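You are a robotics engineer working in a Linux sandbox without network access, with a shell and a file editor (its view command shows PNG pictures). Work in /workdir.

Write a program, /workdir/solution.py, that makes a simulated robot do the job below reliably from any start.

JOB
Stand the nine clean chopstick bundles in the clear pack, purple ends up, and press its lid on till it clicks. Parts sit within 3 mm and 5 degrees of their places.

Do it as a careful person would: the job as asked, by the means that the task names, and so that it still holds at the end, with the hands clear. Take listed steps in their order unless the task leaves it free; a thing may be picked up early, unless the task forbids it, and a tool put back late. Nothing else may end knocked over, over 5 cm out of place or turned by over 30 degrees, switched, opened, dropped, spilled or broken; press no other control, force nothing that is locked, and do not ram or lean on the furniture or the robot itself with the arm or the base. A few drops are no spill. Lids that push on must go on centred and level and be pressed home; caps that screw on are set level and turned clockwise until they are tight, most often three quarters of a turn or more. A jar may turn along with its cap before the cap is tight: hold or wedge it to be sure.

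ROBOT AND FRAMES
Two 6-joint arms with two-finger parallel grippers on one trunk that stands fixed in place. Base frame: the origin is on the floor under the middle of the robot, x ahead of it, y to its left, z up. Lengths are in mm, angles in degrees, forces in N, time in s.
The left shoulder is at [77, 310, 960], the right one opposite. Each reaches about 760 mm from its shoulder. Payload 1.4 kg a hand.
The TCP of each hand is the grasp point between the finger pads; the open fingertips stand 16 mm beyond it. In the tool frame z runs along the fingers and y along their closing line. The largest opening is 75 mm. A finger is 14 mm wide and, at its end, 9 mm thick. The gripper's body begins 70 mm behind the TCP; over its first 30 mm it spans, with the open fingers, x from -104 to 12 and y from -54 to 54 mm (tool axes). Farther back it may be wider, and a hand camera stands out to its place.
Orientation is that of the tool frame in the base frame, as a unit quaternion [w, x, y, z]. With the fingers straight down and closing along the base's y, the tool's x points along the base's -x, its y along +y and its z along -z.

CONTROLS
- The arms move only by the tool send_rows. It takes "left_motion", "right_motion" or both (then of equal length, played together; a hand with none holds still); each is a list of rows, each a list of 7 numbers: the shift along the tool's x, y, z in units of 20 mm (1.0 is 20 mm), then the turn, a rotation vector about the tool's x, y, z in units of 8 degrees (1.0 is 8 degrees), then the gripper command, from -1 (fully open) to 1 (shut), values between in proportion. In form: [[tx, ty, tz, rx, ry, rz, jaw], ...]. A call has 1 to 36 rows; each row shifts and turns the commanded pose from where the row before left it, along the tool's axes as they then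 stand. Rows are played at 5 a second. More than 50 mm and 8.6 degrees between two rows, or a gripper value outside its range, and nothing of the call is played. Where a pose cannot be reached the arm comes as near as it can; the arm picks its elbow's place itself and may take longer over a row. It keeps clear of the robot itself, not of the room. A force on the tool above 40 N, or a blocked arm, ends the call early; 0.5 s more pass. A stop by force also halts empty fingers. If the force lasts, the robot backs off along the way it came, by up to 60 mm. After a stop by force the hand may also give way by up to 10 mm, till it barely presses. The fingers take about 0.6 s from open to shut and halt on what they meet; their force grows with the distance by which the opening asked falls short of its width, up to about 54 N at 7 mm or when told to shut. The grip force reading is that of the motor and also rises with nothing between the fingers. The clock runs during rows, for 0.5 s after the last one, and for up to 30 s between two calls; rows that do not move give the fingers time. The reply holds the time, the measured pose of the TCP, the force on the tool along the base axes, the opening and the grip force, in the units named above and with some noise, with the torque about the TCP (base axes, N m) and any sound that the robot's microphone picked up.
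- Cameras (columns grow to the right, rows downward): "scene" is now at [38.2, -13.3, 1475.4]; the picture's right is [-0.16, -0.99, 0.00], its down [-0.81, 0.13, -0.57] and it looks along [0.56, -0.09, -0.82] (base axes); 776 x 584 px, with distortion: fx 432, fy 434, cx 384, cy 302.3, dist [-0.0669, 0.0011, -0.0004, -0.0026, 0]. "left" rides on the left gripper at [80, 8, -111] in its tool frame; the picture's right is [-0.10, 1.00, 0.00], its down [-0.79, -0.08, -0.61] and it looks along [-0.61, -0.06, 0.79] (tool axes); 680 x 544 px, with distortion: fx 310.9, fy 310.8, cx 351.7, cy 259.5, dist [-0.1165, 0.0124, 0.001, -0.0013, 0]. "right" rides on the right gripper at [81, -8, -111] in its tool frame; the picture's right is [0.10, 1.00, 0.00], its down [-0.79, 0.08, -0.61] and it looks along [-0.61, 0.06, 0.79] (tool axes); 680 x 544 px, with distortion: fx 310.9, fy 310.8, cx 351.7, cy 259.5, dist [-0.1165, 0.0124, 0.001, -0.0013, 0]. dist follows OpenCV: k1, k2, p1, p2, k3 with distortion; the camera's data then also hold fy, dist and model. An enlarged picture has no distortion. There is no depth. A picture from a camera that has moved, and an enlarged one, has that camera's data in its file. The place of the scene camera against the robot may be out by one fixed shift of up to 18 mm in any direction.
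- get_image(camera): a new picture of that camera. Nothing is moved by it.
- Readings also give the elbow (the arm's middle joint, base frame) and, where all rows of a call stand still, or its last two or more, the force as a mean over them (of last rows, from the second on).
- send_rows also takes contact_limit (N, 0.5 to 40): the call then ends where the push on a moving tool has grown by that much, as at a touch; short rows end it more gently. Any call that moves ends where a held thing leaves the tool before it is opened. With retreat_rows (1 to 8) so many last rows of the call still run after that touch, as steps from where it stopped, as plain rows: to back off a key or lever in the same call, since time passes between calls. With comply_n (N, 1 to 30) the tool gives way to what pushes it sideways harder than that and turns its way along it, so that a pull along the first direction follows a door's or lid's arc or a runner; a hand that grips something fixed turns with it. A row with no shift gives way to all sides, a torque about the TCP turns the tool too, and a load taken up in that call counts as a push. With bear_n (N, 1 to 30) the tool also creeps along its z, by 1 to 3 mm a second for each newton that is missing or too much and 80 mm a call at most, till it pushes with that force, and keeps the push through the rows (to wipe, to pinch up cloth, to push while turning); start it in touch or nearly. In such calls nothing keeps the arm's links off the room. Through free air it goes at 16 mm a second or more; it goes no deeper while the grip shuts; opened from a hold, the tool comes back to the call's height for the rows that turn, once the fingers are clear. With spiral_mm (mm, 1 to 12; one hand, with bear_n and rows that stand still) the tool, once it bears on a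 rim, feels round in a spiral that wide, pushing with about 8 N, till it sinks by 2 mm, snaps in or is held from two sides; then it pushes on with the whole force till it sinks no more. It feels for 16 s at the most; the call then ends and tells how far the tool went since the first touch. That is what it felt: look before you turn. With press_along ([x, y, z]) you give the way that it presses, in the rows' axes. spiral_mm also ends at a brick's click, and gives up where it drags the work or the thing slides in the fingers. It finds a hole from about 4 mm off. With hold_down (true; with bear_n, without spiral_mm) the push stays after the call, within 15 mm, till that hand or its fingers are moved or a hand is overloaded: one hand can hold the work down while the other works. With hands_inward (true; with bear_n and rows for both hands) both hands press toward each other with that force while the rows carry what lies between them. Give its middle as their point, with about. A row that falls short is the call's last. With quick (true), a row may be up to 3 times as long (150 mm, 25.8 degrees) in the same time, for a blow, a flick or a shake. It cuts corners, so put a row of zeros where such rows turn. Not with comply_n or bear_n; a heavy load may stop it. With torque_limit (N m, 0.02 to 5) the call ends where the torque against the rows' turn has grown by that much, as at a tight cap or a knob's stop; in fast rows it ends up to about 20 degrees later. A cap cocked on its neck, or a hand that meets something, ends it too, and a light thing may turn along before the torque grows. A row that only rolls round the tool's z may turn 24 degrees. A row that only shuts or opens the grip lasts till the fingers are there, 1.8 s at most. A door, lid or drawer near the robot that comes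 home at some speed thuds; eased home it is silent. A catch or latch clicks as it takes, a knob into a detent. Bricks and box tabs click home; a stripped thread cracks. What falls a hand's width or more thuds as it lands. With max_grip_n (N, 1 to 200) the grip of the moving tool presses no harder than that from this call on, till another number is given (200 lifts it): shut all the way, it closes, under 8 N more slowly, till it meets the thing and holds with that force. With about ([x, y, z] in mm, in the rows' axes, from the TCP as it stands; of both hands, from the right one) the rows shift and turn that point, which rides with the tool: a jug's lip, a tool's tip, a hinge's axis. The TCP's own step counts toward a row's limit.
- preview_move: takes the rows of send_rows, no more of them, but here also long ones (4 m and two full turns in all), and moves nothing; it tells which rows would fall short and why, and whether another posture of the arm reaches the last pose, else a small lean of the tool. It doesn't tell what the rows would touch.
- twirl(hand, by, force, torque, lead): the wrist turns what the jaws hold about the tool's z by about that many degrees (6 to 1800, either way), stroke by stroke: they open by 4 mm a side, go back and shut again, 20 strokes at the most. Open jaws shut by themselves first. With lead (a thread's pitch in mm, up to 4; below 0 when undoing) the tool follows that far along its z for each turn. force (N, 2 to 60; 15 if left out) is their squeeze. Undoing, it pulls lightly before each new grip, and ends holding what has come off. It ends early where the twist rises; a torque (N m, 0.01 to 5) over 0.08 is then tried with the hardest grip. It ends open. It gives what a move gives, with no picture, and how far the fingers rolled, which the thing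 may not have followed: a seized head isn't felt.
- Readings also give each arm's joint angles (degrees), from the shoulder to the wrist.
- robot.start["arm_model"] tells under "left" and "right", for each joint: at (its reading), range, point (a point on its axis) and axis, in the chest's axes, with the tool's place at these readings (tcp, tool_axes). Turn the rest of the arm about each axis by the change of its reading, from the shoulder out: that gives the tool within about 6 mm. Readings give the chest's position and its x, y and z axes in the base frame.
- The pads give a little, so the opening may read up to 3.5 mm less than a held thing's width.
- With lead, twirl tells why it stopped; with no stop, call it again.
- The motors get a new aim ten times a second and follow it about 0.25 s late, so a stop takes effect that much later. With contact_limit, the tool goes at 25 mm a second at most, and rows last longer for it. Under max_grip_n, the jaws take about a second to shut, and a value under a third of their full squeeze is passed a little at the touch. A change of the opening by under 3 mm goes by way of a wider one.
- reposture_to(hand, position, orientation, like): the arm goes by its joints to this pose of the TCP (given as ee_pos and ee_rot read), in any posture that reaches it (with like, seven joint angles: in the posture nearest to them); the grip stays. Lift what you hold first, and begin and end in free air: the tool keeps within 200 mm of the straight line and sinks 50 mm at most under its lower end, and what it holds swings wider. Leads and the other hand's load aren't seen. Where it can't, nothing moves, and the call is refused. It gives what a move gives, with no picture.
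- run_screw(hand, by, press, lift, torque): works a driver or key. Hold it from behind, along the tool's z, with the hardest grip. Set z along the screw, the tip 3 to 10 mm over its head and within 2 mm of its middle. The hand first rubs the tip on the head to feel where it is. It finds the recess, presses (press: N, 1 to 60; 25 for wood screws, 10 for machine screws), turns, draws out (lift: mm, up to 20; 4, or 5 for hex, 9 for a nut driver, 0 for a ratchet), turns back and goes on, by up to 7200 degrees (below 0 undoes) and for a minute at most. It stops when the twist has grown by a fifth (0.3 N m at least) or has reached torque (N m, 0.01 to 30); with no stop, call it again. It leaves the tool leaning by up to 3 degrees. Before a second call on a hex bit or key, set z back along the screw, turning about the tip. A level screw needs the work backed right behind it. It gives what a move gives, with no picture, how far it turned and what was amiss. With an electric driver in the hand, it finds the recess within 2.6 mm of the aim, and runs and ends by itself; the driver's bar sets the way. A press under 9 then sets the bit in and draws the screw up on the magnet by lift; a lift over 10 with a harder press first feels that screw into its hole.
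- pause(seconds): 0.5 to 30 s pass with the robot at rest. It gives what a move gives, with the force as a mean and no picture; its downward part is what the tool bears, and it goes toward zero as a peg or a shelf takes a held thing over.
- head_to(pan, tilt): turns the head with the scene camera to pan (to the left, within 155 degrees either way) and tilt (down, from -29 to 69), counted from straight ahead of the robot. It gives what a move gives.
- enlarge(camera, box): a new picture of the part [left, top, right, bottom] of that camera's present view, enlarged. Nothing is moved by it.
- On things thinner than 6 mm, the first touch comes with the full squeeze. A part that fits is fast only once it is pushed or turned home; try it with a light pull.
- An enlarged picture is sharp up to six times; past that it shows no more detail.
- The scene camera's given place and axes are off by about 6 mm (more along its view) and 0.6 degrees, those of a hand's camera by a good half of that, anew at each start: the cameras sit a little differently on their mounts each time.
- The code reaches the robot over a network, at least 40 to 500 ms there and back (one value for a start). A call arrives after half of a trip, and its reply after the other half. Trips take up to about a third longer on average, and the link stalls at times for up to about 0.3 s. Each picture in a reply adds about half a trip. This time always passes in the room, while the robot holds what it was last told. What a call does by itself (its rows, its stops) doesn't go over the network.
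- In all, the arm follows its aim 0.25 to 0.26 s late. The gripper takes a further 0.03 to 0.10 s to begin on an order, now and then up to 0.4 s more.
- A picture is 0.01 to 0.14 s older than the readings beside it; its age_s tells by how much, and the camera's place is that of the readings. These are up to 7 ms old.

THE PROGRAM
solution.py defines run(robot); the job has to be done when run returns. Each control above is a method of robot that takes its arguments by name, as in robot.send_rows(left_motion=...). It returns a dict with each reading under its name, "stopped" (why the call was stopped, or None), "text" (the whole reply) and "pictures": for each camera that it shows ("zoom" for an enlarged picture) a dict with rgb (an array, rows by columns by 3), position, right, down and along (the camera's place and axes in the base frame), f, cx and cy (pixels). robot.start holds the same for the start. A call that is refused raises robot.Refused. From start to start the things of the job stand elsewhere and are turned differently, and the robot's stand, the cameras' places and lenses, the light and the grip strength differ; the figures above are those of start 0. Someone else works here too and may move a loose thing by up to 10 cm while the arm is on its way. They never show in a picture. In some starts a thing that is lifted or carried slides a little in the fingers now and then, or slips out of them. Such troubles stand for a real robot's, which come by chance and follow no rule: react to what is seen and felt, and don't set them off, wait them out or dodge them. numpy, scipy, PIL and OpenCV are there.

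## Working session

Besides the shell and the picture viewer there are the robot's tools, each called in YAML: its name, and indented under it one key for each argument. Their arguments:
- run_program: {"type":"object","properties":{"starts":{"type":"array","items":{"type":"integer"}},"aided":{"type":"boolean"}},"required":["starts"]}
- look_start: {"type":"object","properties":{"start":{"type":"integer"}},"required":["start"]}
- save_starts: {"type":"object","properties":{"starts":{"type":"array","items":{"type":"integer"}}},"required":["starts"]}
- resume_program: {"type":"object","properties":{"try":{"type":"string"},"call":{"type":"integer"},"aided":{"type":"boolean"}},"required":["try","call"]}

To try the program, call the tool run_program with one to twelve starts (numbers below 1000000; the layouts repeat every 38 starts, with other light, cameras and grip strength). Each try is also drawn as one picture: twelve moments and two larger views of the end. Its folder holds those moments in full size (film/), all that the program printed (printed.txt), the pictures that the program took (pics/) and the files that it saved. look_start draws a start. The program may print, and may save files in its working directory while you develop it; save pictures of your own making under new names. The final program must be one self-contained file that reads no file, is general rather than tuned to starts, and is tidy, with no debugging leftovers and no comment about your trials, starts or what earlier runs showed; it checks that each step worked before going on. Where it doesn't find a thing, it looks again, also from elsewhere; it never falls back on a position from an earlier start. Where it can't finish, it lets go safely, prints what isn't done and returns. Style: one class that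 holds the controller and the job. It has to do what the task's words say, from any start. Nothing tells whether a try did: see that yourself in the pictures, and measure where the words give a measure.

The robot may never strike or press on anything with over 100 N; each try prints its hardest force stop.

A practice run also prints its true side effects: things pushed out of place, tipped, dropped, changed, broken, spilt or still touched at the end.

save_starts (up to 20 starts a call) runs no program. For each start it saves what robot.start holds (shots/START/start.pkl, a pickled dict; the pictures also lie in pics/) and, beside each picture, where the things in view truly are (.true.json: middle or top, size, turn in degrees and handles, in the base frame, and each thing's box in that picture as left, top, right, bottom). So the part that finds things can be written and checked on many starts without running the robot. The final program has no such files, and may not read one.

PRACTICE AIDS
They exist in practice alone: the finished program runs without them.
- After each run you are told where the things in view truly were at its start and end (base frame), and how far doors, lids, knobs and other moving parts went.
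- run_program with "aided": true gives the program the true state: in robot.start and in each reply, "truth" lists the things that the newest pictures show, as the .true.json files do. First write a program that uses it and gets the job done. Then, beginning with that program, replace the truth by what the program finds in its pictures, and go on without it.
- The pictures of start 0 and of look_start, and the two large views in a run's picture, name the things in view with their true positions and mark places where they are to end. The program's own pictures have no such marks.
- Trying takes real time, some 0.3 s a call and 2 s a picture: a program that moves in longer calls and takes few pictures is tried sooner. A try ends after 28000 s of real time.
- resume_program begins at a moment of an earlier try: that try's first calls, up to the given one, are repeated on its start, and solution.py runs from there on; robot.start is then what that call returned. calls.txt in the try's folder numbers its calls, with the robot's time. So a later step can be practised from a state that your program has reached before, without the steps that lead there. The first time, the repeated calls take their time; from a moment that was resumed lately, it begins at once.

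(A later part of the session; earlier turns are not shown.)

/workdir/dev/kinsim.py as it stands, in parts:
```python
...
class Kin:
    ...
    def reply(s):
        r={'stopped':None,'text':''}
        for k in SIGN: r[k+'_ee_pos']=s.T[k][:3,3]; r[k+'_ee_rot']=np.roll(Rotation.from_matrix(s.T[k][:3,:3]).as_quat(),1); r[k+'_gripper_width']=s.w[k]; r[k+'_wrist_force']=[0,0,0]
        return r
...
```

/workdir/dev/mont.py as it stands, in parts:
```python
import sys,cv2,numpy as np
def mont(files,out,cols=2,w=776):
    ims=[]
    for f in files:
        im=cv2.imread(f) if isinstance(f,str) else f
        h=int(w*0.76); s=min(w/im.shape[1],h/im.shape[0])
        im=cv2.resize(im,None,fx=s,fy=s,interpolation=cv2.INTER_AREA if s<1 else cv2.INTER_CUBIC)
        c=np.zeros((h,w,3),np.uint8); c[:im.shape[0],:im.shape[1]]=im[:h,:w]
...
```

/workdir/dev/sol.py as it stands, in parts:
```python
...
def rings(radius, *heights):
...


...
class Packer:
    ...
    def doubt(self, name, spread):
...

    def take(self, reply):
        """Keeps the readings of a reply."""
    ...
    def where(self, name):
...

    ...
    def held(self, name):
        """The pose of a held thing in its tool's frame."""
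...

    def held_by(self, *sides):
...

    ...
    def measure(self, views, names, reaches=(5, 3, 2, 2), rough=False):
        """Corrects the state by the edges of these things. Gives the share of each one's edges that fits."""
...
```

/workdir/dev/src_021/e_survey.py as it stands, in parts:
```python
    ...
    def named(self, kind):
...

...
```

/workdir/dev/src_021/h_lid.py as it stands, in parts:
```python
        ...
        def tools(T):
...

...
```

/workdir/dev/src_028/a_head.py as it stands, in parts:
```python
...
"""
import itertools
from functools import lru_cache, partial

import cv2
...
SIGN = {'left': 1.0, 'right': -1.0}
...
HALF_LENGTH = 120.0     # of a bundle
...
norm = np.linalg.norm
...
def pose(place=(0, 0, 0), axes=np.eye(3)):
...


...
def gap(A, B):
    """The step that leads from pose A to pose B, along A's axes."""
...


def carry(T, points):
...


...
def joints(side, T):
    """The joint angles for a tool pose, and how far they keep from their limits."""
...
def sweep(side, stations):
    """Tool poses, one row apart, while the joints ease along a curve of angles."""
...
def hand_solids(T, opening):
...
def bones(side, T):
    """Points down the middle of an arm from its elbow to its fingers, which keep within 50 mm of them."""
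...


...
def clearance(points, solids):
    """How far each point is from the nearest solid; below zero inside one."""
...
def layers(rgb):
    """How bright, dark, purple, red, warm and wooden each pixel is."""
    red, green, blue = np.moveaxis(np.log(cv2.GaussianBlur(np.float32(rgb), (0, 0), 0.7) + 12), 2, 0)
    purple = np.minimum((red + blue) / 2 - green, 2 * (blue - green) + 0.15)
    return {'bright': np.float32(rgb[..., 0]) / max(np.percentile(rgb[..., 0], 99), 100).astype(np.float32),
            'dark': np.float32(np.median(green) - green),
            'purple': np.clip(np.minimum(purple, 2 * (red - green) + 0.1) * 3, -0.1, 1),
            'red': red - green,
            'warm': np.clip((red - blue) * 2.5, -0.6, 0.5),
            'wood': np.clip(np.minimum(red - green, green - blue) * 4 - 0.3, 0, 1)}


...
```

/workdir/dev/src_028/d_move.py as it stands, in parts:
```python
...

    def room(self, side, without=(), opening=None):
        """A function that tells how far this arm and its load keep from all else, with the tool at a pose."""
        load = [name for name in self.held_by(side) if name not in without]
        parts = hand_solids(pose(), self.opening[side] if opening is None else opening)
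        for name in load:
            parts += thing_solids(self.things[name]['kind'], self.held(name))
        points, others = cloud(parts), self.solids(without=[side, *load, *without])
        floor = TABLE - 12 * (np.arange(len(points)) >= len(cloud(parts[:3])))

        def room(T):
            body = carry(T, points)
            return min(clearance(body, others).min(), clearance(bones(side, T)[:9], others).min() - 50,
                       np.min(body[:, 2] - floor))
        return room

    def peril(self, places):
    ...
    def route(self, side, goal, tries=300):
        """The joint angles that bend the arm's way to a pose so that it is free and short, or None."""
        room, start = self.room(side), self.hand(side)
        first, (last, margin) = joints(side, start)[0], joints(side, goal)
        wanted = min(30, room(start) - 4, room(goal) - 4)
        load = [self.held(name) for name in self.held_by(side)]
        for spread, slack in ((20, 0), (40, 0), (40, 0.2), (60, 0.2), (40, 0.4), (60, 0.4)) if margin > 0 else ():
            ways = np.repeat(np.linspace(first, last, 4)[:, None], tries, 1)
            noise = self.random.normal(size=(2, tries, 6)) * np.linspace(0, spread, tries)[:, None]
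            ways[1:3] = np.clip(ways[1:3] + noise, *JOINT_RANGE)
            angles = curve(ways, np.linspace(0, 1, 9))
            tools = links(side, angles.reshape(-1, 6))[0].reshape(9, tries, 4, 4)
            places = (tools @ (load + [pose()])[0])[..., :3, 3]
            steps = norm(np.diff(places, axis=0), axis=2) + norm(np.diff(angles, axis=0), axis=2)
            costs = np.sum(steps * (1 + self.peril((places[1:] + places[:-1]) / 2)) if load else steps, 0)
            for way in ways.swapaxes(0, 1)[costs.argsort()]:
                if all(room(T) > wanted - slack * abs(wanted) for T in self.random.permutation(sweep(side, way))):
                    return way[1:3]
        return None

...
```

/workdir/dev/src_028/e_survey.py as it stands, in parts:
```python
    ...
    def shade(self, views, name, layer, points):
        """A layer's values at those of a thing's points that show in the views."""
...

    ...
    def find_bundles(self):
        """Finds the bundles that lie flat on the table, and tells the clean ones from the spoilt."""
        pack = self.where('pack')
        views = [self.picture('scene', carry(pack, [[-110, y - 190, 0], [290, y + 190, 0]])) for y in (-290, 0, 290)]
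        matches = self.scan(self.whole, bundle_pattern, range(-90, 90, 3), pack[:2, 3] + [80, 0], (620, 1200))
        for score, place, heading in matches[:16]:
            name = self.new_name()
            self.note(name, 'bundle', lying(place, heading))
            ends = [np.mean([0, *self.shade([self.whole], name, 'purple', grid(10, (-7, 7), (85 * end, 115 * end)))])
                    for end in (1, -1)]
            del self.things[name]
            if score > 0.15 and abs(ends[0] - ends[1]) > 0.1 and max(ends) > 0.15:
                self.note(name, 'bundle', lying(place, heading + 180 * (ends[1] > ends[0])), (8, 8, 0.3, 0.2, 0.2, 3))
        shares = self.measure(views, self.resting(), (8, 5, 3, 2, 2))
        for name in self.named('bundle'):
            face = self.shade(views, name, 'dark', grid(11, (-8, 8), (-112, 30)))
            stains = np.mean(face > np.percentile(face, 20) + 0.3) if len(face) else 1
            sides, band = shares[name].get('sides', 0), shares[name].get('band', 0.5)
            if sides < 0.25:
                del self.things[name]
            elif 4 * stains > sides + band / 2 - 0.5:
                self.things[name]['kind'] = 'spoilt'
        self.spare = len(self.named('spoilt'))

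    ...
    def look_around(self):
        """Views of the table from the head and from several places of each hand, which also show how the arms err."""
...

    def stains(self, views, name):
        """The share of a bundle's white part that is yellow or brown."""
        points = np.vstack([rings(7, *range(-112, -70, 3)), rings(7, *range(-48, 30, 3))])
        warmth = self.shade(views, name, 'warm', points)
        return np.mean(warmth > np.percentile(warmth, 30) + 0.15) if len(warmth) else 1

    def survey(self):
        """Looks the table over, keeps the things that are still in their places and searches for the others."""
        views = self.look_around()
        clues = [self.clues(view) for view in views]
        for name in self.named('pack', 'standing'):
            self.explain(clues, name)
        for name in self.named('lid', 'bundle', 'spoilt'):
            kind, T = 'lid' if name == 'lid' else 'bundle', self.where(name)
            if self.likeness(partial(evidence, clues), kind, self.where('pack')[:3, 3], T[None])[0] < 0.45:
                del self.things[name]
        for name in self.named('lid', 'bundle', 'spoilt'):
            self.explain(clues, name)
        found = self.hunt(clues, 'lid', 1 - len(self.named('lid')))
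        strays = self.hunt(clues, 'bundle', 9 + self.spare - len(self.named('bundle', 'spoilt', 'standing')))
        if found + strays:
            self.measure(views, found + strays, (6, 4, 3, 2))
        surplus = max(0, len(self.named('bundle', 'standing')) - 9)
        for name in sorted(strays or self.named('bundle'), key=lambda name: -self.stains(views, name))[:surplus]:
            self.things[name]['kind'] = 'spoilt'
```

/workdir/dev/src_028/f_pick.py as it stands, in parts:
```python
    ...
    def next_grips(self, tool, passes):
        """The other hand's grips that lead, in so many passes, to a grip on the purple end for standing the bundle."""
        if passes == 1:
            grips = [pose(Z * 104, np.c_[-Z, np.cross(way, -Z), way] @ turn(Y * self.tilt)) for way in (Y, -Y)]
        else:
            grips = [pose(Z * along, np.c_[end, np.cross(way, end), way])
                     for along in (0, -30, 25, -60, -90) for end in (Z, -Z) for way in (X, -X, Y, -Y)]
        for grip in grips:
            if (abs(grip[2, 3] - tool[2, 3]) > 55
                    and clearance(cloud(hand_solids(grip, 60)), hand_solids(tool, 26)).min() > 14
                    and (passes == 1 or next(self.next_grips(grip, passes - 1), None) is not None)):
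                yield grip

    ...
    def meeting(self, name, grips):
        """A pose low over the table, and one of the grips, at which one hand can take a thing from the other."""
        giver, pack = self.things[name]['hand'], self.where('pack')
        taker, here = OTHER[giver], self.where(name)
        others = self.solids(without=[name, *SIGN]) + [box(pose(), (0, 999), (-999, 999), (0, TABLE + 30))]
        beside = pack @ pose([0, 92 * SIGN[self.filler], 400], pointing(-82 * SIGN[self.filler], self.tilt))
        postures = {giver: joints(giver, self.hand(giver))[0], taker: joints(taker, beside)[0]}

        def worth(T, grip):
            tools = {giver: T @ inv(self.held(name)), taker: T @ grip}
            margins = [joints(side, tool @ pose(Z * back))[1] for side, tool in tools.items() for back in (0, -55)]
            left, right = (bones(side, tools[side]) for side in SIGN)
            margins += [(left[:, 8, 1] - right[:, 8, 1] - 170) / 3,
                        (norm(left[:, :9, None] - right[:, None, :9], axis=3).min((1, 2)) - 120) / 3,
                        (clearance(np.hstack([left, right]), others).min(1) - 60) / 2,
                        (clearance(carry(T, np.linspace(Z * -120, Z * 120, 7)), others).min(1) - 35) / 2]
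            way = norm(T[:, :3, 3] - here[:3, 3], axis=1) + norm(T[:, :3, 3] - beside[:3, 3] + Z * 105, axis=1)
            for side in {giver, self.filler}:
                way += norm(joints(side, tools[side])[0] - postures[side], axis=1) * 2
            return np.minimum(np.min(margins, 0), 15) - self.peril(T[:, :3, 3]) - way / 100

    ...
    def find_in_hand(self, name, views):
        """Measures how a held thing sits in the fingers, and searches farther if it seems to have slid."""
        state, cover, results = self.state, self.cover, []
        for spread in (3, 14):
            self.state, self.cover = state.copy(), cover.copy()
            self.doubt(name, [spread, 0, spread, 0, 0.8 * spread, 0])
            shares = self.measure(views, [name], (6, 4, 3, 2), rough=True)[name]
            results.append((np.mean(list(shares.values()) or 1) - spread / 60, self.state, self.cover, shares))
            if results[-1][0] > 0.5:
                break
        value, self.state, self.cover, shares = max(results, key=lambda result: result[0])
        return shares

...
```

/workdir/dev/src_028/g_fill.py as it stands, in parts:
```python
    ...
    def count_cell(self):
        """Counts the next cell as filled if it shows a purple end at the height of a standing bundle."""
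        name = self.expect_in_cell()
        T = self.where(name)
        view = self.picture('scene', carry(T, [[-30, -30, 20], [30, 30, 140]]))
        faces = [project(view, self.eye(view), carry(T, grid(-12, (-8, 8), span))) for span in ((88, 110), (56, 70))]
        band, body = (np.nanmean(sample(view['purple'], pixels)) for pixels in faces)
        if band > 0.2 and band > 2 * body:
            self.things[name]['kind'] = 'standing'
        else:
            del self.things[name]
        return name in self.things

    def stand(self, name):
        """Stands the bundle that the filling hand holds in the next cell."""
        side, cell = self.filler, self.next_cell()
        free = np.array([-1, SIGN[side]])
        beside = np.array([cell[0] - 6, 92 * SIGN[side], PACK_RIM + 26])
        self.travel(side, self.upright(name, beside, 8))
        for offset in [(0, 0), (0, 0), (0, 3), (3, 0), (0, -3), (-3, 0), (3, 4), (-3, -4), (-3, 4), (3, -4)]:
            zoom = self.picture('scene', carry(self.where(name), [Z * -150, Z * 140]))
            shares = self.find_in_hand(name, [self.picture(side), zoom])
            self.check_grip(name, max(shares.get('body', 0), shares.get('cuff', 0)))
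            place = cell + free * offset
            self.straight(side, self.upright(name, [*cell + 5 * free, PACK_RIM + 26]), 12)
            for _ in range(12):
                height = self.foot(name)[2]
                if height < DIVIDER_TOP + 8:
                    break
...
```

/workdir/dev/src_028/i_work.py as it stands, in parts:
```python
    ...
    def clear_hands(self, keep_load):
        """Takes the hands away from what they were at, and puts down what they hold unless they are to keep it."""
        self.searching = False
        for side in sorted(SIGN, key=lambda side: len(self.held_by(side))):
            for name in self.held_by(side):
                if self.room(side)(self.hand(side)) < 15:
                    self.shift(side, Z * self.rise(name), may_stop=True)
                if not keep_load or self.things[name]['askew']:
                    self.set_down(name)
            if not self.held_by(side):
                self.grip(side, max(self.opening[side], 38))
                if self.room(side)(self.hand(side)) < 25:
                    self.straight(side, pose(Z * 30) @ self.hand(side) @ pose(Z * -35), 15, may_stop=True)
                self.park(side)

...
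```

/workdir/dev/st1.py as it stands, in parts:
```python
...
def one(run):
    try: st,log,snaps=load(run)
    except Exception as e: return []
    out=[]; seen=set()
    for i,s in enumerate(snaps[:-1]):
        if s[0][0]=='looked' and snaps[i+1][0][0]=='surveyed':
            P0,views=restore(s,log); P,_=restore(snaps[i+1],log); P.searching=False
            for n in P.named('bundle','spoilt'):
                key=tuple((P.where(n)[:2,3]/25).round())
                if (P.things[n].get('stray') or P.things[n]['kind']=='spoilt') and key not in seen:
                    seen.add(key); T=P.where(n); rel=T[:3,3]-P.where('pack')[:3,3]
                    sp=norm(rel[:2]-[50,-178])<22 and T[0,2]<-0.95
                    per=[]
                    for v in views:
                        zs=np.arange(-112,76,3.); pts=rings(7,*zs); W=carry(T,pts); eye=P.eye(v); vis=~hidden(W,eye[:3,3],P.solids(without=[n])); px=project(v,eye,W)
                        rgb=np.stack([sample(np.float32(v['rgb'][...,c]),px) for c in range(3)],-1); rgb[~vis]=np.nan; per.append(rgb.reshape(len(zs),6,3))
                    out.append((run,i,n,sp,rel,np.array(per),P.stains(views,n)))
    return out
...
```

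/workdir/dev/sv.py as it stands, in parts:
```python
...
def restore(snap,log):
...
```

run_program:
  starts: [0]
  aided: true

```text
start 0: the program ran to its end; ended at 31 s after 14 calls; force stops 0; side effects: none; picture: runs/029_start0/film.png
truly, at the start (base frame, mm): chopstick bundle middle [479.0, 67.0, 752.0], turned -88.0 degrees; chopstick bundle middle [498.0, 123.0, 752.0], turned -91.0 degrees; chopstick bundle middle [476.0, 175.0, 752.0], turned -93.0 degrees; chopstick bundle middle [483.0, 236.0, 752.0], turned -91.0 degrees; chopstick bundle middle [465.0, 284.0, 752.0], turned -91.0 degrees; chopstick bundle middle [514.0, -170.0, 752.0], turned -86.0 degrees; chopstick bundle middle [497.0, -280.0, 752.0], turned -89.0 degrees; chopstick bundle middle [460.0, -338.0, 752.0], turned -91.0 degrees; chopstick bundle middle [549.0, -400.0, 752.0], turned -94.0 degrees; clear lid middle [590.0, -42.0, 822.0], turned -27.0 degrees; yellow chopstick rest middle [370.0, -505.0, 748.0], turned 5.0 degrees; scrap tray middle [385.0, 545.0, 752.0], turned -90.0 degrees; blue chopstick rest middle [370.0, -575.0, 748.0], turned -6.0 degrees; thumb nut middle [510.0, 425.0, 747.0], turned -90.0 degrees; thumb nut middle [510.0, 475.0, 747.0], turned -90.0 degrees; element cover middle [470.0, 600.0, 747.0], turned -90.0 degrees
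truly, at the end (base frame, mm): chopstick bundle middle [479.0, 67.0, 752.0], turned -88.0 degrees; chopstick bundle middle [498.0, 123.0, 752.0], turned -91.0 degrees; chopstick bundle middle [476.0, 175.0, 752.0], turned -93.0 degrees; chopstick bundle middle [483.0, 236.0, 752.0], turned -91.0 degrees; chopstick bundle middle [465.0, 284.0, 752.0], turned -91.0 degrees; chopstick bundle middle [514.0, -170.0, 752.0], turned -86.0 degrees; chopstick bundle middle [497.0, -280.0, 752.0], turned -89.0 degrees; chopstick bundle middle [460.0, -338.0, 752.0], turned -91.0 degrees; chopstick bundle middle [555.0, -401.0, 752.0], turned -95.0 degrees; clear lid middle [590.0, -42.0, 822.0], turned -27.0 degrees; yellow chopstick rest middle [370.0, -505.0, 748.0], turned 5.0 degrees; scrap tray middle [385.0, 545.0, 752.0], turned -90.0 degrees; blue chopstick rest middle [370.0, -575.0, 748.0], turned -6.0 degrees; thumb nut middle [510.0, 425.0, 747.0], turned -90.0 degrees; thumb nut middle [510.0, 475.0, 747.0], turned -90.0 degrees; element cover middle [470.0, 600.0, 747.0], turned -90.0 degrees
['stopped', 'text', 'time', 'left_ee_pos', 'left_ee_rot', 'left_wrist_force', 'left_wrist_torque', 'left_gripper_width', 'left_gripper_force', 'left_joint angles', 'left_elbow', 'right_ee_pos', 'right_ee_rot', 'right_wrist_force', 'right_wrist_torque', 'right_gripper_width', 'right_gripper_force', 'right_joint angles', 'right_elbow', 'chest position', 'chest axes', 'head pan, tilt', 'truth', 'pictures', 'arm_model']
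park cmd->read [-0.2 -0.6  0.3  0.1  0.4 -0.3] t 2.9
A cmd->read [-3.  -1.4 -4.2 -0.1 -0.4  0.4] t 6.0
stopped in row 6 (right hand): the force on the tool changed by as much as was asked; the commanded pose now lies on the row's line, as far along as the tool got
up cmd->read [ 4.2  1.2  6.5 -0.3  0.8  0.2] t 11.2
park after stop cmd->read [-2.3  0.2  3.3  0.3  0.1 -0.3] t 14.2
e: [0.0, -0.04, 0.03]
right_gripper_width: 74.7
right_gripper_force: 0.0
right_joint angles: [-43.5, -9.3, 0.0, 102.1, 67.5, 87.5, -8.4]
right_elbow: [44.2, -283.8, 1218.3]
chest position: [-0.1, 0.0, 960.0]
chest axes: [[1.0, 0.0, 0.0], [0.0, 1.0, 0.0], [0.0, 0.0, 1.0]]
head pan, tilt: [-9.0, 55.4]
sync cmd->read [-0.1 -0.   0.   0.   0.  -0. ] t 15.0
A cmd->read [-1.3  0.3 -3.1 -0.2 -0.4  0.6] t 18.2
park after sync cmd->read [ 1.4 -0.8  5.   0.4  0.7 -0.4] t 21.4
A off cmd->read [ 17.4 -17.2   7.6   3.1   3.9   1.8] t 25.3
[0.0, -0.01, -0.03]
right_gripper_width: 74.7
right_gripper_force: 0.1
right_joint angles: [-19.4, 35.9, 0.0, 101.9, 35.5, 91.0, -17.3]
right_elbow: [227.0, -359.4, 1174.1]
chest position: [-0.1, 0.0, 960.0]
chest axes: [[1.0, 0.0, 0.0], [0.0, 1.0, 0.0], [0.0, 0.0, 1.0]]
head pan, tilt: [-9.0, 55.4]
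sync cmd->read [ 0.2 -0.5 -0.2  0.   0.   0.1] t 26.1
A cmd->read [ 4.7 -0.4  5.2  0.1  1.2  0.1] t 27.9
park cmd->read [ 1.3  0.3  5.   0.1  0.5 -0.2] t 31.1
every row is in reach
```

```bash
cd /workdir; python3 - <<'E'
import re
def sub(f,a,b):
    s=open('src/'+f).read(); assert s.count(a)==1,(f,a,s.count(a)); open('src/'+f,'w').write(s.replace(a,b))
sub('a_head.py','import itertools\n','import itertools\nfrom contextlib import suppress\n')
sub('d_move.py','''    def room(self, side, without=(), opening=None):
        """A function that tells how far this arm and its load keep from all else, with the tool at a pose."""''',
'''    def relax(self, side):
        """Makes a hand's command equal to its reading, since a stop leaves the command unknown."""
        read = self.read[side]
        with suppress(self.robot.Refused):
            self.take(self.robot.reposture_to(
                hand=side, position=read[:3, 3].tolist(), like=list(self.reply[side + '_joint angles']),
                orientation=np.roll(Rotation.from_matrix(read[:3, :3]).as_quat(), 1).tolist()))
            self.command[side] = read

    def leeway(self, side, without=(), opening=None):
        """A function that tells how far each point of an arm and its load keeps from all else, by the tool's pose."""''')
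sub('d_move.py','''        def room(T):
            body = carry(T, points)
            return min(clearance(body, others).min(), clearance(bones(side, T)[:9], others).min() - 50,
                       np.min(body[:, 2] - floor))
        return room
''','''        def leeway(T):
            body = carry(T, points)
            return np.r_[clearance(body, others), clearance(bones(side, T)[:9], others) - 50, body[:, 2] - floor]
        return leeway

    def room(self, side, without=(), opening=None):
        """Like leeway, for the point that has least."""
        leeway = self.leeway(side, without, opening)
        return lambda T: leeway(T).min()
''')
sub('d_move.py','''        room, start = self.room(side), self.hand(side)
        first, (last, margin) = joints(side, start)[0], joints(side, goal)
        wanted = min(30, room(start) - 4, room(goal) - 4)
        load = [self.held(name) for name in self.held_by(side)]
        for spread, slack in ((20, 0), (40, 0), (40, 0.2), (60, 0.2), (40, 0.4), (60, 0.4)) if margin > 0 else ():
''','''        leeway, start = self.leeway(side), self.hand(side)
        first, (last, margin) = joints(side, start)[0], joints(side, goal)
        ends = [(T[:3, 3], leeway(T) - 4) for T in (start, goal)]
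        load = [self.held(name) for name in self.held_by(side)]

        def free(T, slack):
            wanted = np.min([np.minimum(spare + norm(T[:3, 3] - place) / 5, 30) for place, spare in ends], 0)
            return np.all(leeway(T) > wanted - slack * np.abs(wanted))

        for spread, slack in ((20, 0), (40, 0), (40, 0.2), (60, 0.2), (40, 0.4), (60, 0.4)) if margin > 0 else ():
''')
sub('d_move.py','''if all(room(T) > wanted - slack * abs(wanted) for T in self.random.permutation(sweep(side, way))):''','''if all(free(T, slack) for T in self.random.permutation(sweep(side, way))):''')
sub('d_move.py','''"""The joint angles that bend the arm's way to a pose so that it is free and short, or None."""''','''"""The joint angles that bend the arm's way to a pose so that it is short, and tight only near its ends."""''')
sub('i_work.py','''        for side in sorted(SIGN, key=lambda side: len(self.held_by(side))):
''','''        for side in sorted(SIGN, key=lambda side: len(self.held_by(side))):
            self.relax(side)
''')
sub('f_pick.py','hand_solids(tool, 26)).min() > 14','hand_solids(tool, 26)).min() > 20')
sub('f_pick.py','''            left, right = (bones(side, tools[side]) for side in SIGN)
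''','''            left, right = (bones(side, tools[side]) for side in SIGN)
            arms = np.hstack([left, right, *(carry(tool, backed) for tool in tools.values())])
''')
sub('f_pick.py','''(clearance(np.hstack([left, right]), others).min(1) - 60) / 2,''','''(clearance(arms, others).min(1) - 60) / 2,''')
sub('f_pick.py','''        postures = {giver:''','''        backed = [[-44, 0, -220], [-85, -25, -140], [-85, 25, -140], [70, 0, -166]]
        postures = {giver:''')
sub('f_pick.py','''        for spread in (3, 14):
            self.state, self.cover = state.copy(), cover.copy()
            self.doubt(name, [spread, 0, spread, 0, 0.8 * spread, 0])
            shares = self.measure(views, [name], (6, 4, 3, 2), rough=True)[name]
            results.append((np.mean(list(shares.values()) or 1) - spread / 60, self.state, self.cover, shares))
            if results[-1][0] > 0.5:''','''        for spread in (3, 11):
            self.state, self.cover = state.copy(), cover.copy()
            self.doubt(name, [spread, 0, spread, 0, 0.9 * spread, 1.3 + spread / 6])
            shares = self.measure(views, [name], (6, 4, 3, 2), rough=True)[name]
            results.append((np.mean(list(shares.values()) or 1) - spread / 80, self.state, self.cover, shares))
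            if results[-1][0] > 0.65:''')
sub('g_fill.py','[Z * -150, Z * 140]','[Z * -180, Z * 140]')
sub('g_fill.py','((88, 110), (56, 70))','((85, 100), (56, 70))')
sub('e_survey.py','''        warmth = self.shade(views, name, 'warm', points)
        return np.mean(warmth > np.percentile(warmth, 30) + 0.15) if len(warmth) else 1
''','''        shades = [self.shade([view], name, 'warm', points) for view in views]
        return np.mean([0, *(mark for warmth in shades if len(warmth) > 40
                             for mark in warmth > np.percentile(warmth, 30) + 0.15)])

    def sort_bundles(self, views):
        """Counts the least stained bundles as the clean ones; a clearly stained one never fills a gap."""
        stains = {name: self.stains(views, name) + 0.12 * (self.things[name]['kind'] == 'spoilt')
                  for name in self.named('bundle', 'spoilt')}
        spoilt = max(len(stains) + len(self.named('standing')) - 9, max(stains.values(), default=0) > 0.24)
        for rank, name in enumerate(sorted(stains, key=stains.get, reverse=True)):
            self.things[name]['kind'] = 'spoilt' if rank < spoilt else 'bundle'
''')
sub('e_survey.py','''        surplus = max(0, len(self.named('bundle', 'standing')) - 9)
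        for name in sorted(strays or self.named('bundle'), key=lambda name: -self.stains(views, name))[:surplus]:
            self.things[name]['kind'] = 'spoilt\'''','''        self.sort_bundles(views)''')
sub('e_survey.py',"self.spare = len(self.named('spoilt'))","self.spare = max(len(self.named('bundle', 'spoilt')) - 9, 1)")
sub('e_survey.py',"points = np.vstack([rings(7, *range(-112, -70, 3)), rings(7, *range(-48, 30, 3))])","points = rings(7, *range(-112, 30, 3))")
E
tail -c 300 src/e_survey.py; dev/mk.sh; cd dev; export OMP_NUM_THREADS=1 OPENBLAS_NUM_THREADS=1; cat > st4.py <<'E'
from sv import *
import glob
from multiprocessing import Pool
def one(run):
    try: st,log,snaps=load(run)
    except Exception as e: return []
    out=[]
    for i,s in enumerate(snaps[:-1]):
        if s[0][0]=='looked' and snaps[i+1][0][0]=='surveyed':
            P0,views=restore(s,log); P,_=restore(snaps[i+1],log); P.searching=False
            for n in P.named('bundle','spoilt'): out.append((P.things[n]['kind'],bool(P.things[n].get('stray')),round(float(P.stains(views,n)),2),run,i))
    return out
if __name__=='__main__':
    runs=[r.split('/')[-1] for a in sys.argv[1:] for r in sorted(glob.glob('../runs/'+a+'*'))]
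    D=sum(Pool(2).map(one,runs,1),[])
    print('spoilt',sorted(d[2:] for d in D if d[0]=='spoilt')[:6]); 
    for k in (0,1): print('clean',k,sum(d[:2]==('bundle',k) for d in D),sorted(d[2:] for d in D if d[:2]==('bundle',k))[-9:])
E
python3 st4.py 025 026 027 028
```

```text
        found = self.hunt(clues, 'lid', 1 - len(self.named('lid')))
        strays = self.hunt(clues, 'bundle', 9 + self.spare - len(self.named('bundle', 'spoilt', 'standing')))
        if found + strays:
            self.measure(views, found + strays, (6, 4, 3, 2))
        self.sort_bundles(views)
spoilt [(0.2, '028_start2', 2), (0.25, '027_start33', 16), (0.25, '028_start1', 14), (0.26, '028_start1', 2), (0.26, '028_start1', 8), (0.27, '027_start33', 8)]
clean 0 332 [(0.3, '028_start26', 6), (0.3, '028_start26', 10), (0.3, '028_start26', 10), (0.33, '027_start0', 6), (0.33, '028_start26', 6), (0.34, '028_start26', 4), (0.34, '028_start26', 8), (0.35, '028_start26', 0), (0.35, '028_start26', 4)]
clean 1 91 [(0.16, '027_start7', 8), (0.16, '028_start21', 10), (0.18, '027_start21', 6), (0.19, '027_start33', 8), (0.2, '028_start26', 8), (0.22, '027_start21', 16), (0.36, '028_start26', 12), (0.44, '028_start26', 10), (0.45, '028_start26', 6)]
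```

```bash
cd /workdir/dev; export OMP_NUM_THREADS=1 OPENBLAS_NUM_THREADS=1; sed -i "s/if (P.things\[n\].get('stray') or P.things\[n\]\['kind'\]=='spoilt') and key not in seen:/if True:/; s/sp=norm(rel\[:2\]-\[50,-178\])<22 and T\[0,2\]<-0.95/sp=P.things[n]['kind']=='spoilt' or run=='028_start26' and i>=6 and rel[1]<-180 and abs(rel[1]+280)>80/" st1.py; python3 st1.py >/dev/null; cat > st3.py <<'E'
import pickle,numpy as np,cv2,warnings
warnings.simplefilter('ignore')
D=pickle.load(open('/tmp/st1.pkl','rb')); zs=np.arange(-112,76,3.)
for name,f in {'warm':lambda l:np.clip((l[...,0]-l[...,2])*2.5,-0.6,0.5),'rb':lambda l:(l[...,0]-l[...,2])*2.5,'gb':lambda l:(l[...,1]-l[...,2])*2.5}.items():
  for pc,th in((30,0.15),(50,0.15),(50,0.25),(30,0.25),(50,0.35),(60,0.3)):
    r=[]
    for d in D:
        w=f(np.log(d[5]+12))[:,zs<30].reshape(len(d[5]),-1); s=[0]
        for v in w:
            v=v[np.isfinite(v)]
            if len(v)>60: s+=list(v>np.percentile(v,pc)+th)
        r.append((d[3],np.mean(s),d[0],d[1]))
    print(name,pc,th,'S',np.round(sorted(x[1] for x in r if x[0])[:8],2),'c',np.round(sorted(x[1] for x in r if not x[0])[-7:],2),sorted(x[1:] for x in r if x[0])[0][1:],sorted(x[1:] for x in r if not x[0])[-1][1:])
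E
python3 st3.py
```

```text
warm 30 0.15 S [0.2  0.25 0.25 0.26 0.26 0.26 0.26 0.27] c [0.31 0.32 0.34 0.35 0.35 0.35 0.36] ('028_start2', 2) ('027_start0', 6)
warm 50 0.15 S [0.   0.   0.   0.   0.   0.   0.06 0.07] c [0.15 0.15 0.16 0.18 0.2  0.21 0.23] ('027_start33', 8) ('028_start26', 2)
warm 50 0.25 S [0. 0. 0. 0. 0. 0. 0. 0.] c [0.1  0.1  0.1  0.11 0.11 0.11 0.12] ('027_start0', 6) ('028_start26', 0)
warm 30 0.25 S [0. 0. 0. 0. 0. 0. 0. 0.] c [0.19 0.19 0.19 0.21 0.22 0.23 0.24] ('027_start33', 4) ('028_start26', 2)
warm 50 0.35 S [0. 0. 0. 0. 0. 0. 0. 0.] c [0.02 0.04 0.05 0.05 0.05 0.06 0.06] ('027_start0', 0) ('027_start7', 6)
warm 60 0.3 S [0. 0. 0. 0. 0. 0. 0. 0.] c [0.04 0.04 0.04 0.05 0.06 0.06 0.07] ('027_start0', 0) ('027_start7', 6)
rb 30 0.15 S [0.2  0.25 0.32 0.34 0.34 0.34 0.34 0.34] c [0.31 0.32 0.34 0.35 0.35 0.35 0.36] ('028_start2', 2) ('027_start0', 6)
rb 50 0.15 S [0.13 0.17 0.18 0.18 0.19 0.28 0.28 0.28] c [0.15 0.15 0.16 0.18 0.2  0.21 0.23] ('028_start26', 12) ('028_start26', 2)
rb 50 0.25 S [0.06 0.06 0.07 0.07 0.12 0.22 0.22 0.22] c [0.1  0.1  0.1  0.11 0.11 0.11 0.12] ('028_start26', 6) ('028_start26', 0)
rb 30 0.25 S [0.13 0.16 0.19 0.22 0.26 0.26 0.26 0.26] c [0.19 0.19 0.19 0.21 0.22 0.23 0.24] ('028_start2', 2) ('028_start26', 2)
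rb 50 0.35 S [0.   0.01 0.01 0.02 0.09 0.18 0.18 0.18] c [0.04 0.04 0.05 0.05 0.05 0.06 0.06] ('028_start26', 6) ('027_start7', 6)
rb 60 0.3 S [0.01 0.01 0.02 0.02 0.09 0.17 0.17 0.18] c [0.04 0.04 0.05 0.05 0.06 0.06 0.07] ('028_start26', 6) ('027_start7', 6)
gb 30 0.15 S [0.03 0.03 0.03 0.04 0.13 0.28 0.28 0.28] c [0.17 0.18 0.18 0.21 0.22 0.24 0.24] ('028_start26', 10) ('027_start7', 4)
gb 50 0.15 S [0.01 0.01 0.02 0.02 0.12 0.25 0.25 0.25] c [0.1  0.11 0.11 0.12 0.12 0.13 0.14] ('028_start26', 12) ('027_start7', 2)
gb 50 0.25 S [0.   0.   0.01 0.01 0.09 0.2  0.2  0.2 ] c [0.02 0.02 0.04 0.04 0.05 0.05 0.05] ('028_start26', 6) ('027_start7', 6)
gb 30 0.25 S [0.   0.   0.01 0.01 0.09 0.22 0.22 0.22] c [0.06 0.06 0.07 0.09 0.1  0.1  0.16] ('028_start26', 6) ('027_start7', 2)
gb 50 0.35 S [0.   0.   0.   0.   0.07 0.16 0.16 0.16] c [0.01 0.01 0.01 0.04 0.04 0.04 0.04] ('028_start26', 6) ('027_start7', 6)
gb 60 0.3 S [0.   0.   0.   0.   0.08 0.16 0.16 0.16] c [0.01 0.01 0.01 0.04 0.04 0.04 0.05] ('028_start26', 6) ('027_start7', 6)
```

```bash
cd /workdir; python3 - <<'E'
def sub(f,a,b):
    s=open('src/'+f).read(); assert s.count(a)==1,(f,a,s.count(a)); open('src/'+f,'w').write(s.replace(a,b))
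s=open('src/e_survey.py').read()
i=s.index('    def stains('); j=s.index('    def survey(')
s=s[:i]+'''    def stains(self, views, name):
        """The share of a bundle's white part that is yellow."""
        shades = [self.shade([view], name, 'yellow', rings(7, *range(-112, 30, 3))) for view in views]
        return np.mean(np.hstack([0, *(shade > np.median(shade) + 0.1 for shade in shades if len(shade) > 60)]))

    def sort_bundles(self, views, spoilt):
        """Tells the spoilt bundles from the clean ones, by their stains and by where spoilt ones lay before."""
        def suspicion(name):
            away = [norm(self.where(name)[:3, 2:] @ [[-120, 120], [1, 1]] - T[:3, 2:] @ [[-120, 120], [1, 1]]) for T in spoilt]
            return self.stains(views, name) + 0.15 * np.exp(-min(away, default=np.inf) / 85)

        values = {name: suspicion(name) for name in self.named('bundle', 'spoilt')}
        count = max(len(values) + len(self.named('standing')) - 9, max(values.values(), default=0) > 0.08)
        for rank, name in enumerate(sorted(values, key=values.get, reverse=True)):
            self.things[name]['kind'] = 'spoilt' if rank < count else 'bundle'

'''+s[j:]
s=s.replace('''            away = [norm(self.where(name)[:3, 2:] @ [[-120, 120], [1, 1]] - T[:3, 2:] @ [[-120, 120], [1, 1]]) for T in spoilt]
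''','''            away = [norm(carry(self.where(name), ends) - carry(T, ends)) for T in spoilt]
''').replace('''        values = {name: suspicion(name)''','''        ends = [Z * -HALF_LENGTH, Z * HALF_LENGTH]
        values = {name: suspicion(name)''')
open('src/e_survey.py','w').write(s)
sub('e_survey.py','self.sort_bundles(views)','self.sort_bundles(views, spoilt)')
sub('e_survey.py','''        views = self.look_around()
        clues''','''        views, spoilt = self.look_around(), [self.where(name) for name in self.named('spoilt')]
        clues''')
sub('a_head.py',"""            'red': red - green,
""","""            'red': red - green,
            'yellow': green - blue,
""")
sub('a_head.py','How bright, dark, purple, red, warm and wooden','How bright, dark, purple, red, yellow, warm and wooden')
E
dev/mk.sh; cd dev; export OMP_NUM_THREADS=1 OPENBLAS_NUM_THREADS=1; python3 st4.py 025 026 028; time python3 kinsim.py $(seq 0 37) | cut -c1-150
```

```text
spoilt [(0.09, '028_start2', 2), (0.2, '028_start26', 0), (0.2, '028_start26', 4), (0.2, '028_start33', 14), (0.2, '028_start7', 4), (0.2, '028_start7', 14)]
clean 0 205 [(0.0, '028_start7', 6), (0.0, '028_start7', 6), (0.01, '028_start21', 0), (0.01, '028_start21', 2), (0.01, '028_start21', 4), (0.01, '028_start26', 0), (0.01, '028_start26', 2), (0.01, '028_start26', 8), (0.01, '028_start26', 10)]
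clean 1 56 [(0.01, '028_start16', 8), (0.01, '028_start21', 4), (0.01, '028_start23', 6), (0.02, '028_start23', 2), (0.02, '028_start23', 4), (0.02, '028_start23', 4), (0.2, '028_start26', 6), (0.2, '028_start26', 8), (0.21, '028_start26', 10)]
Still running in the background as job /tmp/bash_jobs.1000/459a5f3277b2 (pid 2875).
```

```bash
cat /tmp/bash_jobs.1000/459a5f3277b2/stdout | tail -n +4; ps aux | grep kinsim | head -4; ls -lt /tmp/trace*.pkl | head -40 | awk '{print $8,$9}' | tr '\n' ' '
```

```text
agent     3211  0.0  0.0   4320  2692 ?        S    19:53   0:00 grep kinsim
19:53 /tmp/trace33.pkl 19:52 /tmp/trace32.pkl 19:52 /tmp/trace31.pkl 19:51 /tmp/trace30.pkl 19:51 /tmp/trace29.pkl 19:50 /tmp/trace28.pkl 19:50 /tmp/trace27.pkl 19:49 /tmp/trace26.pkl 19:49 /tmp/trace25.pkl 19:48 /tmp/trace24.pkl 19:48 /tmp/trace23.pkl 19:48 /tmp/trace22.pkl 19:47 /tmp/trace20.pkl 19:46 /tmp/trace21.pkl 19:46 /tmp/trace19.pkl 19:46 /tmp/trace18.pkl 19:45 /tmp/trace17.pkl 19:45 /tmp/trace16.pkl 19:44 /tmp/trace15.pkl 19:44 /tmp/trace14.pkl 19:43 /tmp/trace12.pkl 19:43 /tmp/trace13.pkl 19:41 /tmp/trace11.pkl 19:41 /tmp/trace10.pkl 19:40 /tmp/trace9.pkl 19:40 /tmp/trace8.pkl 19:39 /tmp/trace6.pkl 19:39 /tmp/trace7.pkl 19:38 /tmp/trace5.pkl 19:38 /tmp/trace4.pkl 19:37 /tmp/trace3.pkl 19:37 /tmp/trace2.pkl 19:35 /tmp/trace1.pkl 19:35 /tmp/trace0.pkl 
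```

```bash
cd /workdir/dev; for s in 7 23 21 2; do echo == $s; grep -E "DROP lid" -A60 ../runs/028_start$s/notes.txt | grep -v "\] ck" | grep -v spoilt | grep -v "surveyed" | cut -c1-150 | sed "s/'scene', 'left', 'left', 'left', 'left', 'right', 'right', 'right', 'right'/all/" | head -16; done;  awk '$1>=850' ../runs/028_start23/notes.txt | grep -v "\] ck" | grep -E "lid" | cut -c1-140 | head -20
```

```text
== 7
== 23
== 21
== 2
605 >>> DROP lid [ -8.4  -1.  138.8] [0. 0. 1.]
605 >>> Setback: dropped.
612 measure ['left'] pack  moved [ 0.  0.  0. -0. -0.  0.]
614 measure ['left'] pack gr0 moved [ 0.  0.  0. -0. -0.  0.]
616 measure ['left'] pack gr0 moved [ 0.  0.  0. -0. -0.  0.]
618 measure ['left'] pack  moved [ 0.  0.  0. -0. -0.  0.]
622 measure ['right'] pack  moved [ 0. -0. -0. -0. -0.  0.]
624 measure ['right'] pack gr0 moved [0. 0. 0. 0. 0. 0.]
626 measure ['right'] pack gr0 moved [0. 0. 0. 0. 0. 0.]
628 measure ['right'] pack  moved [0. 0. 0. 0. 0. 0.]
629 >>> Setback: the lid is not found.
635 measure ['left'] pack  moved [0. 0. 0. 0. 0. 0.]
637 measure ['left'] pack gr0 moved [0. 0. 0. 0. 0. 0.]
639 measure ['left'] pack gr0 moved [ 0. -0. -0. -0. -0. -0.]
641 measure ['left'] pack  moved [ 0.  0.  0.  0. -0.  0.]
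645 measure ['right'] pack  moved [ 0.  0.  0.  0. -0.  0.]
853 measure ['right'] lid fa9 ne8 ta5 moved [ 0.6 -2.  -0.  -0.  -0.   0.1]
856 measure ['right'] lid ta0 moved [ 0.3 -0.2 -0.   0.   0.  -0. ]
856 >>> Setback: the lid is not where it was.
880 measure ['scene', 'left', 'left', 'left', 'left', 'right', 'right', 'right', 'right'] lid co9 fa9 ne9 ta6 moved [ 0.2  0.6 -0.3  0.1 -0.
880     lid lid [168.9  22.   -0.5] z [ -0.  -0. 100.]
882 measure ['right'] lid fa8 ne9 ta6 moved [ 0.3 -0.1 -0.   0.   0.   0.3]
886 measure ['left'] lid ta3 moved [ 2.2  0.2 -0.1 -0.   0.   0.1]
886 >>> Setback: the lid is not where it was.
910 measure ['scene', 'left', 'left', 'left', 'left', 'right', 'right', 'right', 'right'] lid co9 fa9 ne9 ta7 moved [-0.4  0.7 -0.2  0.1 -0.
910     lid lid [168.7  22.1  -0.3] z [ -0.  -0. 100.]
912 measure ['right'] lid fa9 ne9 ta5 moved [ 0.5 -0.4 -0.   0.   0.   0.3]
915 measure ['right'] lid ta8 moved [ 1.8  0.2 -0.2  0.   0.  -0. ]
927 measure ['right'] lid fa8 ne9 ta5 moved [ 1.1 -3.1  0.1 -0.   0.1 -0.6]
930 measure ['right'] lid ta3 moved [ 0.1  1.   0.  -0.   0.  -0.1]
930 >>> Setback: the lid is not where it was.
954 measure ['scene', 'left', 'left', 'left', 'left', 'right', 'right', 'right', 'right'] lid co8 fa8 ne9 ta6 moved [-0.8  0.3 -0.2  0.  -0.
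954     lid lid [140.6 -89.1  -0.4] z [ -0.  -0. 100.]
956 measure ['right'] lid fa8 ne9 ta6 moved [-0.2 -1.3 -0.  -0.   0.   0.3]
959 measure ['right'] lid ta6 moved [ 0.1  1.5 -0.1 -0.   0.   0.2]
967 measure ['right', 'scene'] lid ne9 ta6 moved [ 1.9  1.4 -1.6  0.4  0.   0.1]
```

```bash
cd /workdir/dev; grep -h "lid" ../runs/028_start{7,21}/notes.txt | grep -E "measure \['(left|right)'\] lid|Setback" | cut -c1-110; python3 mont.py 3 600 ../runs/028_start23/o_{856,886,930,915,959}.jpg ../runs/028_start2/o_622.jpg; grep -E "lid" ../runs/028_start2/notes.txt | tail -12 | cut -c1-140
```

```text
568 measure ['right'] lid fa9 ne9 ta4 moved [ 0.6 -0.3  0.  -0.  -0.   0.3]
572 measure ['left'] lid ta2 moved [ 1.  -0.1  0.  -0.   0.   0. ]
572 >>> Setback: the lid is not where it was.
598 measure ['right'] lid fa9 ne9 ta5 moved [-0.4 -0.2 -0.1  0.  -0.   0.4]
602 measure ['left'] lid ta0 moved [-0.1  0.  -0.  -0.  -0.  -0. ]
602 >>> Setback: the lid is not where it was.
628 measure ['right'] lid fa9 ne9 ta6 moved [ 0.4 -0.1 -0.   0.  -0.   0.4]
632 measure ['left'] lid ta0 moved [ 0.4 -0.1 -0.   0.   0.   0. ]
632 >>> Setback: the lid is not where it was.
658 measure ['right'] lid fa9 ne9 ta6 moved [-0.1 -0.  -0.   0.  -0.   0.5]
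662 measure ['left'] lid ta0 moved [ 0.3 -0.1 -0.   0.   0.   0. ]
675 measure ['right'] lid fa8 ne7 ta8 moved [-4.3  1.2 -0.1 -0.2 -0.1 -9.8]
678 measure ['right'] lid ta5 moved [-0.   1.1 -0.2 -0.   0.  -0.3]
661 measure ['left'] lid co9 fa9 ne9 ta8 moved [ 1.3 -3.5 -0.  -0.   0.  -1. ]
664 measure ['left'] lid ta1 moved [-0.1  0.6  0.   0.   0.  -0.2]
664 >>> Setback: the lid is not where it was.
691 measure ['left'] lid co9 fa9 ne8 ta9 moved [ 0.4  0.2  0.  -0.   0.   0.4]
694 measure ['left'] lid ta6 moved [ 0.   1.  -0.   0.   0.  -1.1]
703 >>> Setback: the lid is not seen in the hand.
734 measure ['left'] lid fa9 ne9 ta9 moved [ 1.7  1.6 -0.1 -0.  -0.  -0.2]
737 measure ['left'] lid ta8 moved [-0.1  0.1 -0.   0.   0.  -1.7]
375     lid lid [158.3  10.6  -0.1] z [  0.   0. 100.]
570 measure ['left'] lid fa9 ne9 ta5 moved [-2.3 -5.7  0.   0.   0.   0.2]
573 measure ['left'] lid ta9 moved [-0.3 -1.8 -0.   0.   0.  -1.2]
581 measure ['left', 'scene'] lid ne9 ta4 moved [-1.9  0.5 -1.7  0.1 -0.2 -0.1]
600 measure ['scene'] lid co5 ne9 ta8 moved [ 2.3  1.6 -2.2  0.3 -0.4 -0.2]
605 >>> DROP lid [ -8.4  -1.  138.8] [0. 0. 1.]
629 >>> Setback: the lid is not found.
652 >>> Setback: the lid is not found.
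675 measure ['scene', 'left', 'left', 'left', 'left', 'right', 'right', 'right', 'right'] lid co9 ne6 ta5 moved [ 0.1 -0.2  1.6  0.2  0.6 -1
675     lid lid [ -0.5  -0.2 127.1] z [  0.  -0. 100.]
714 measure ['scene'] lid co0 ne7 ta4 moved [ 0.   0.1 -0.1 -0.   0.  -0. ]
714 >>> Done: nine bundles stand in the pack and the lid has clicked home.
```

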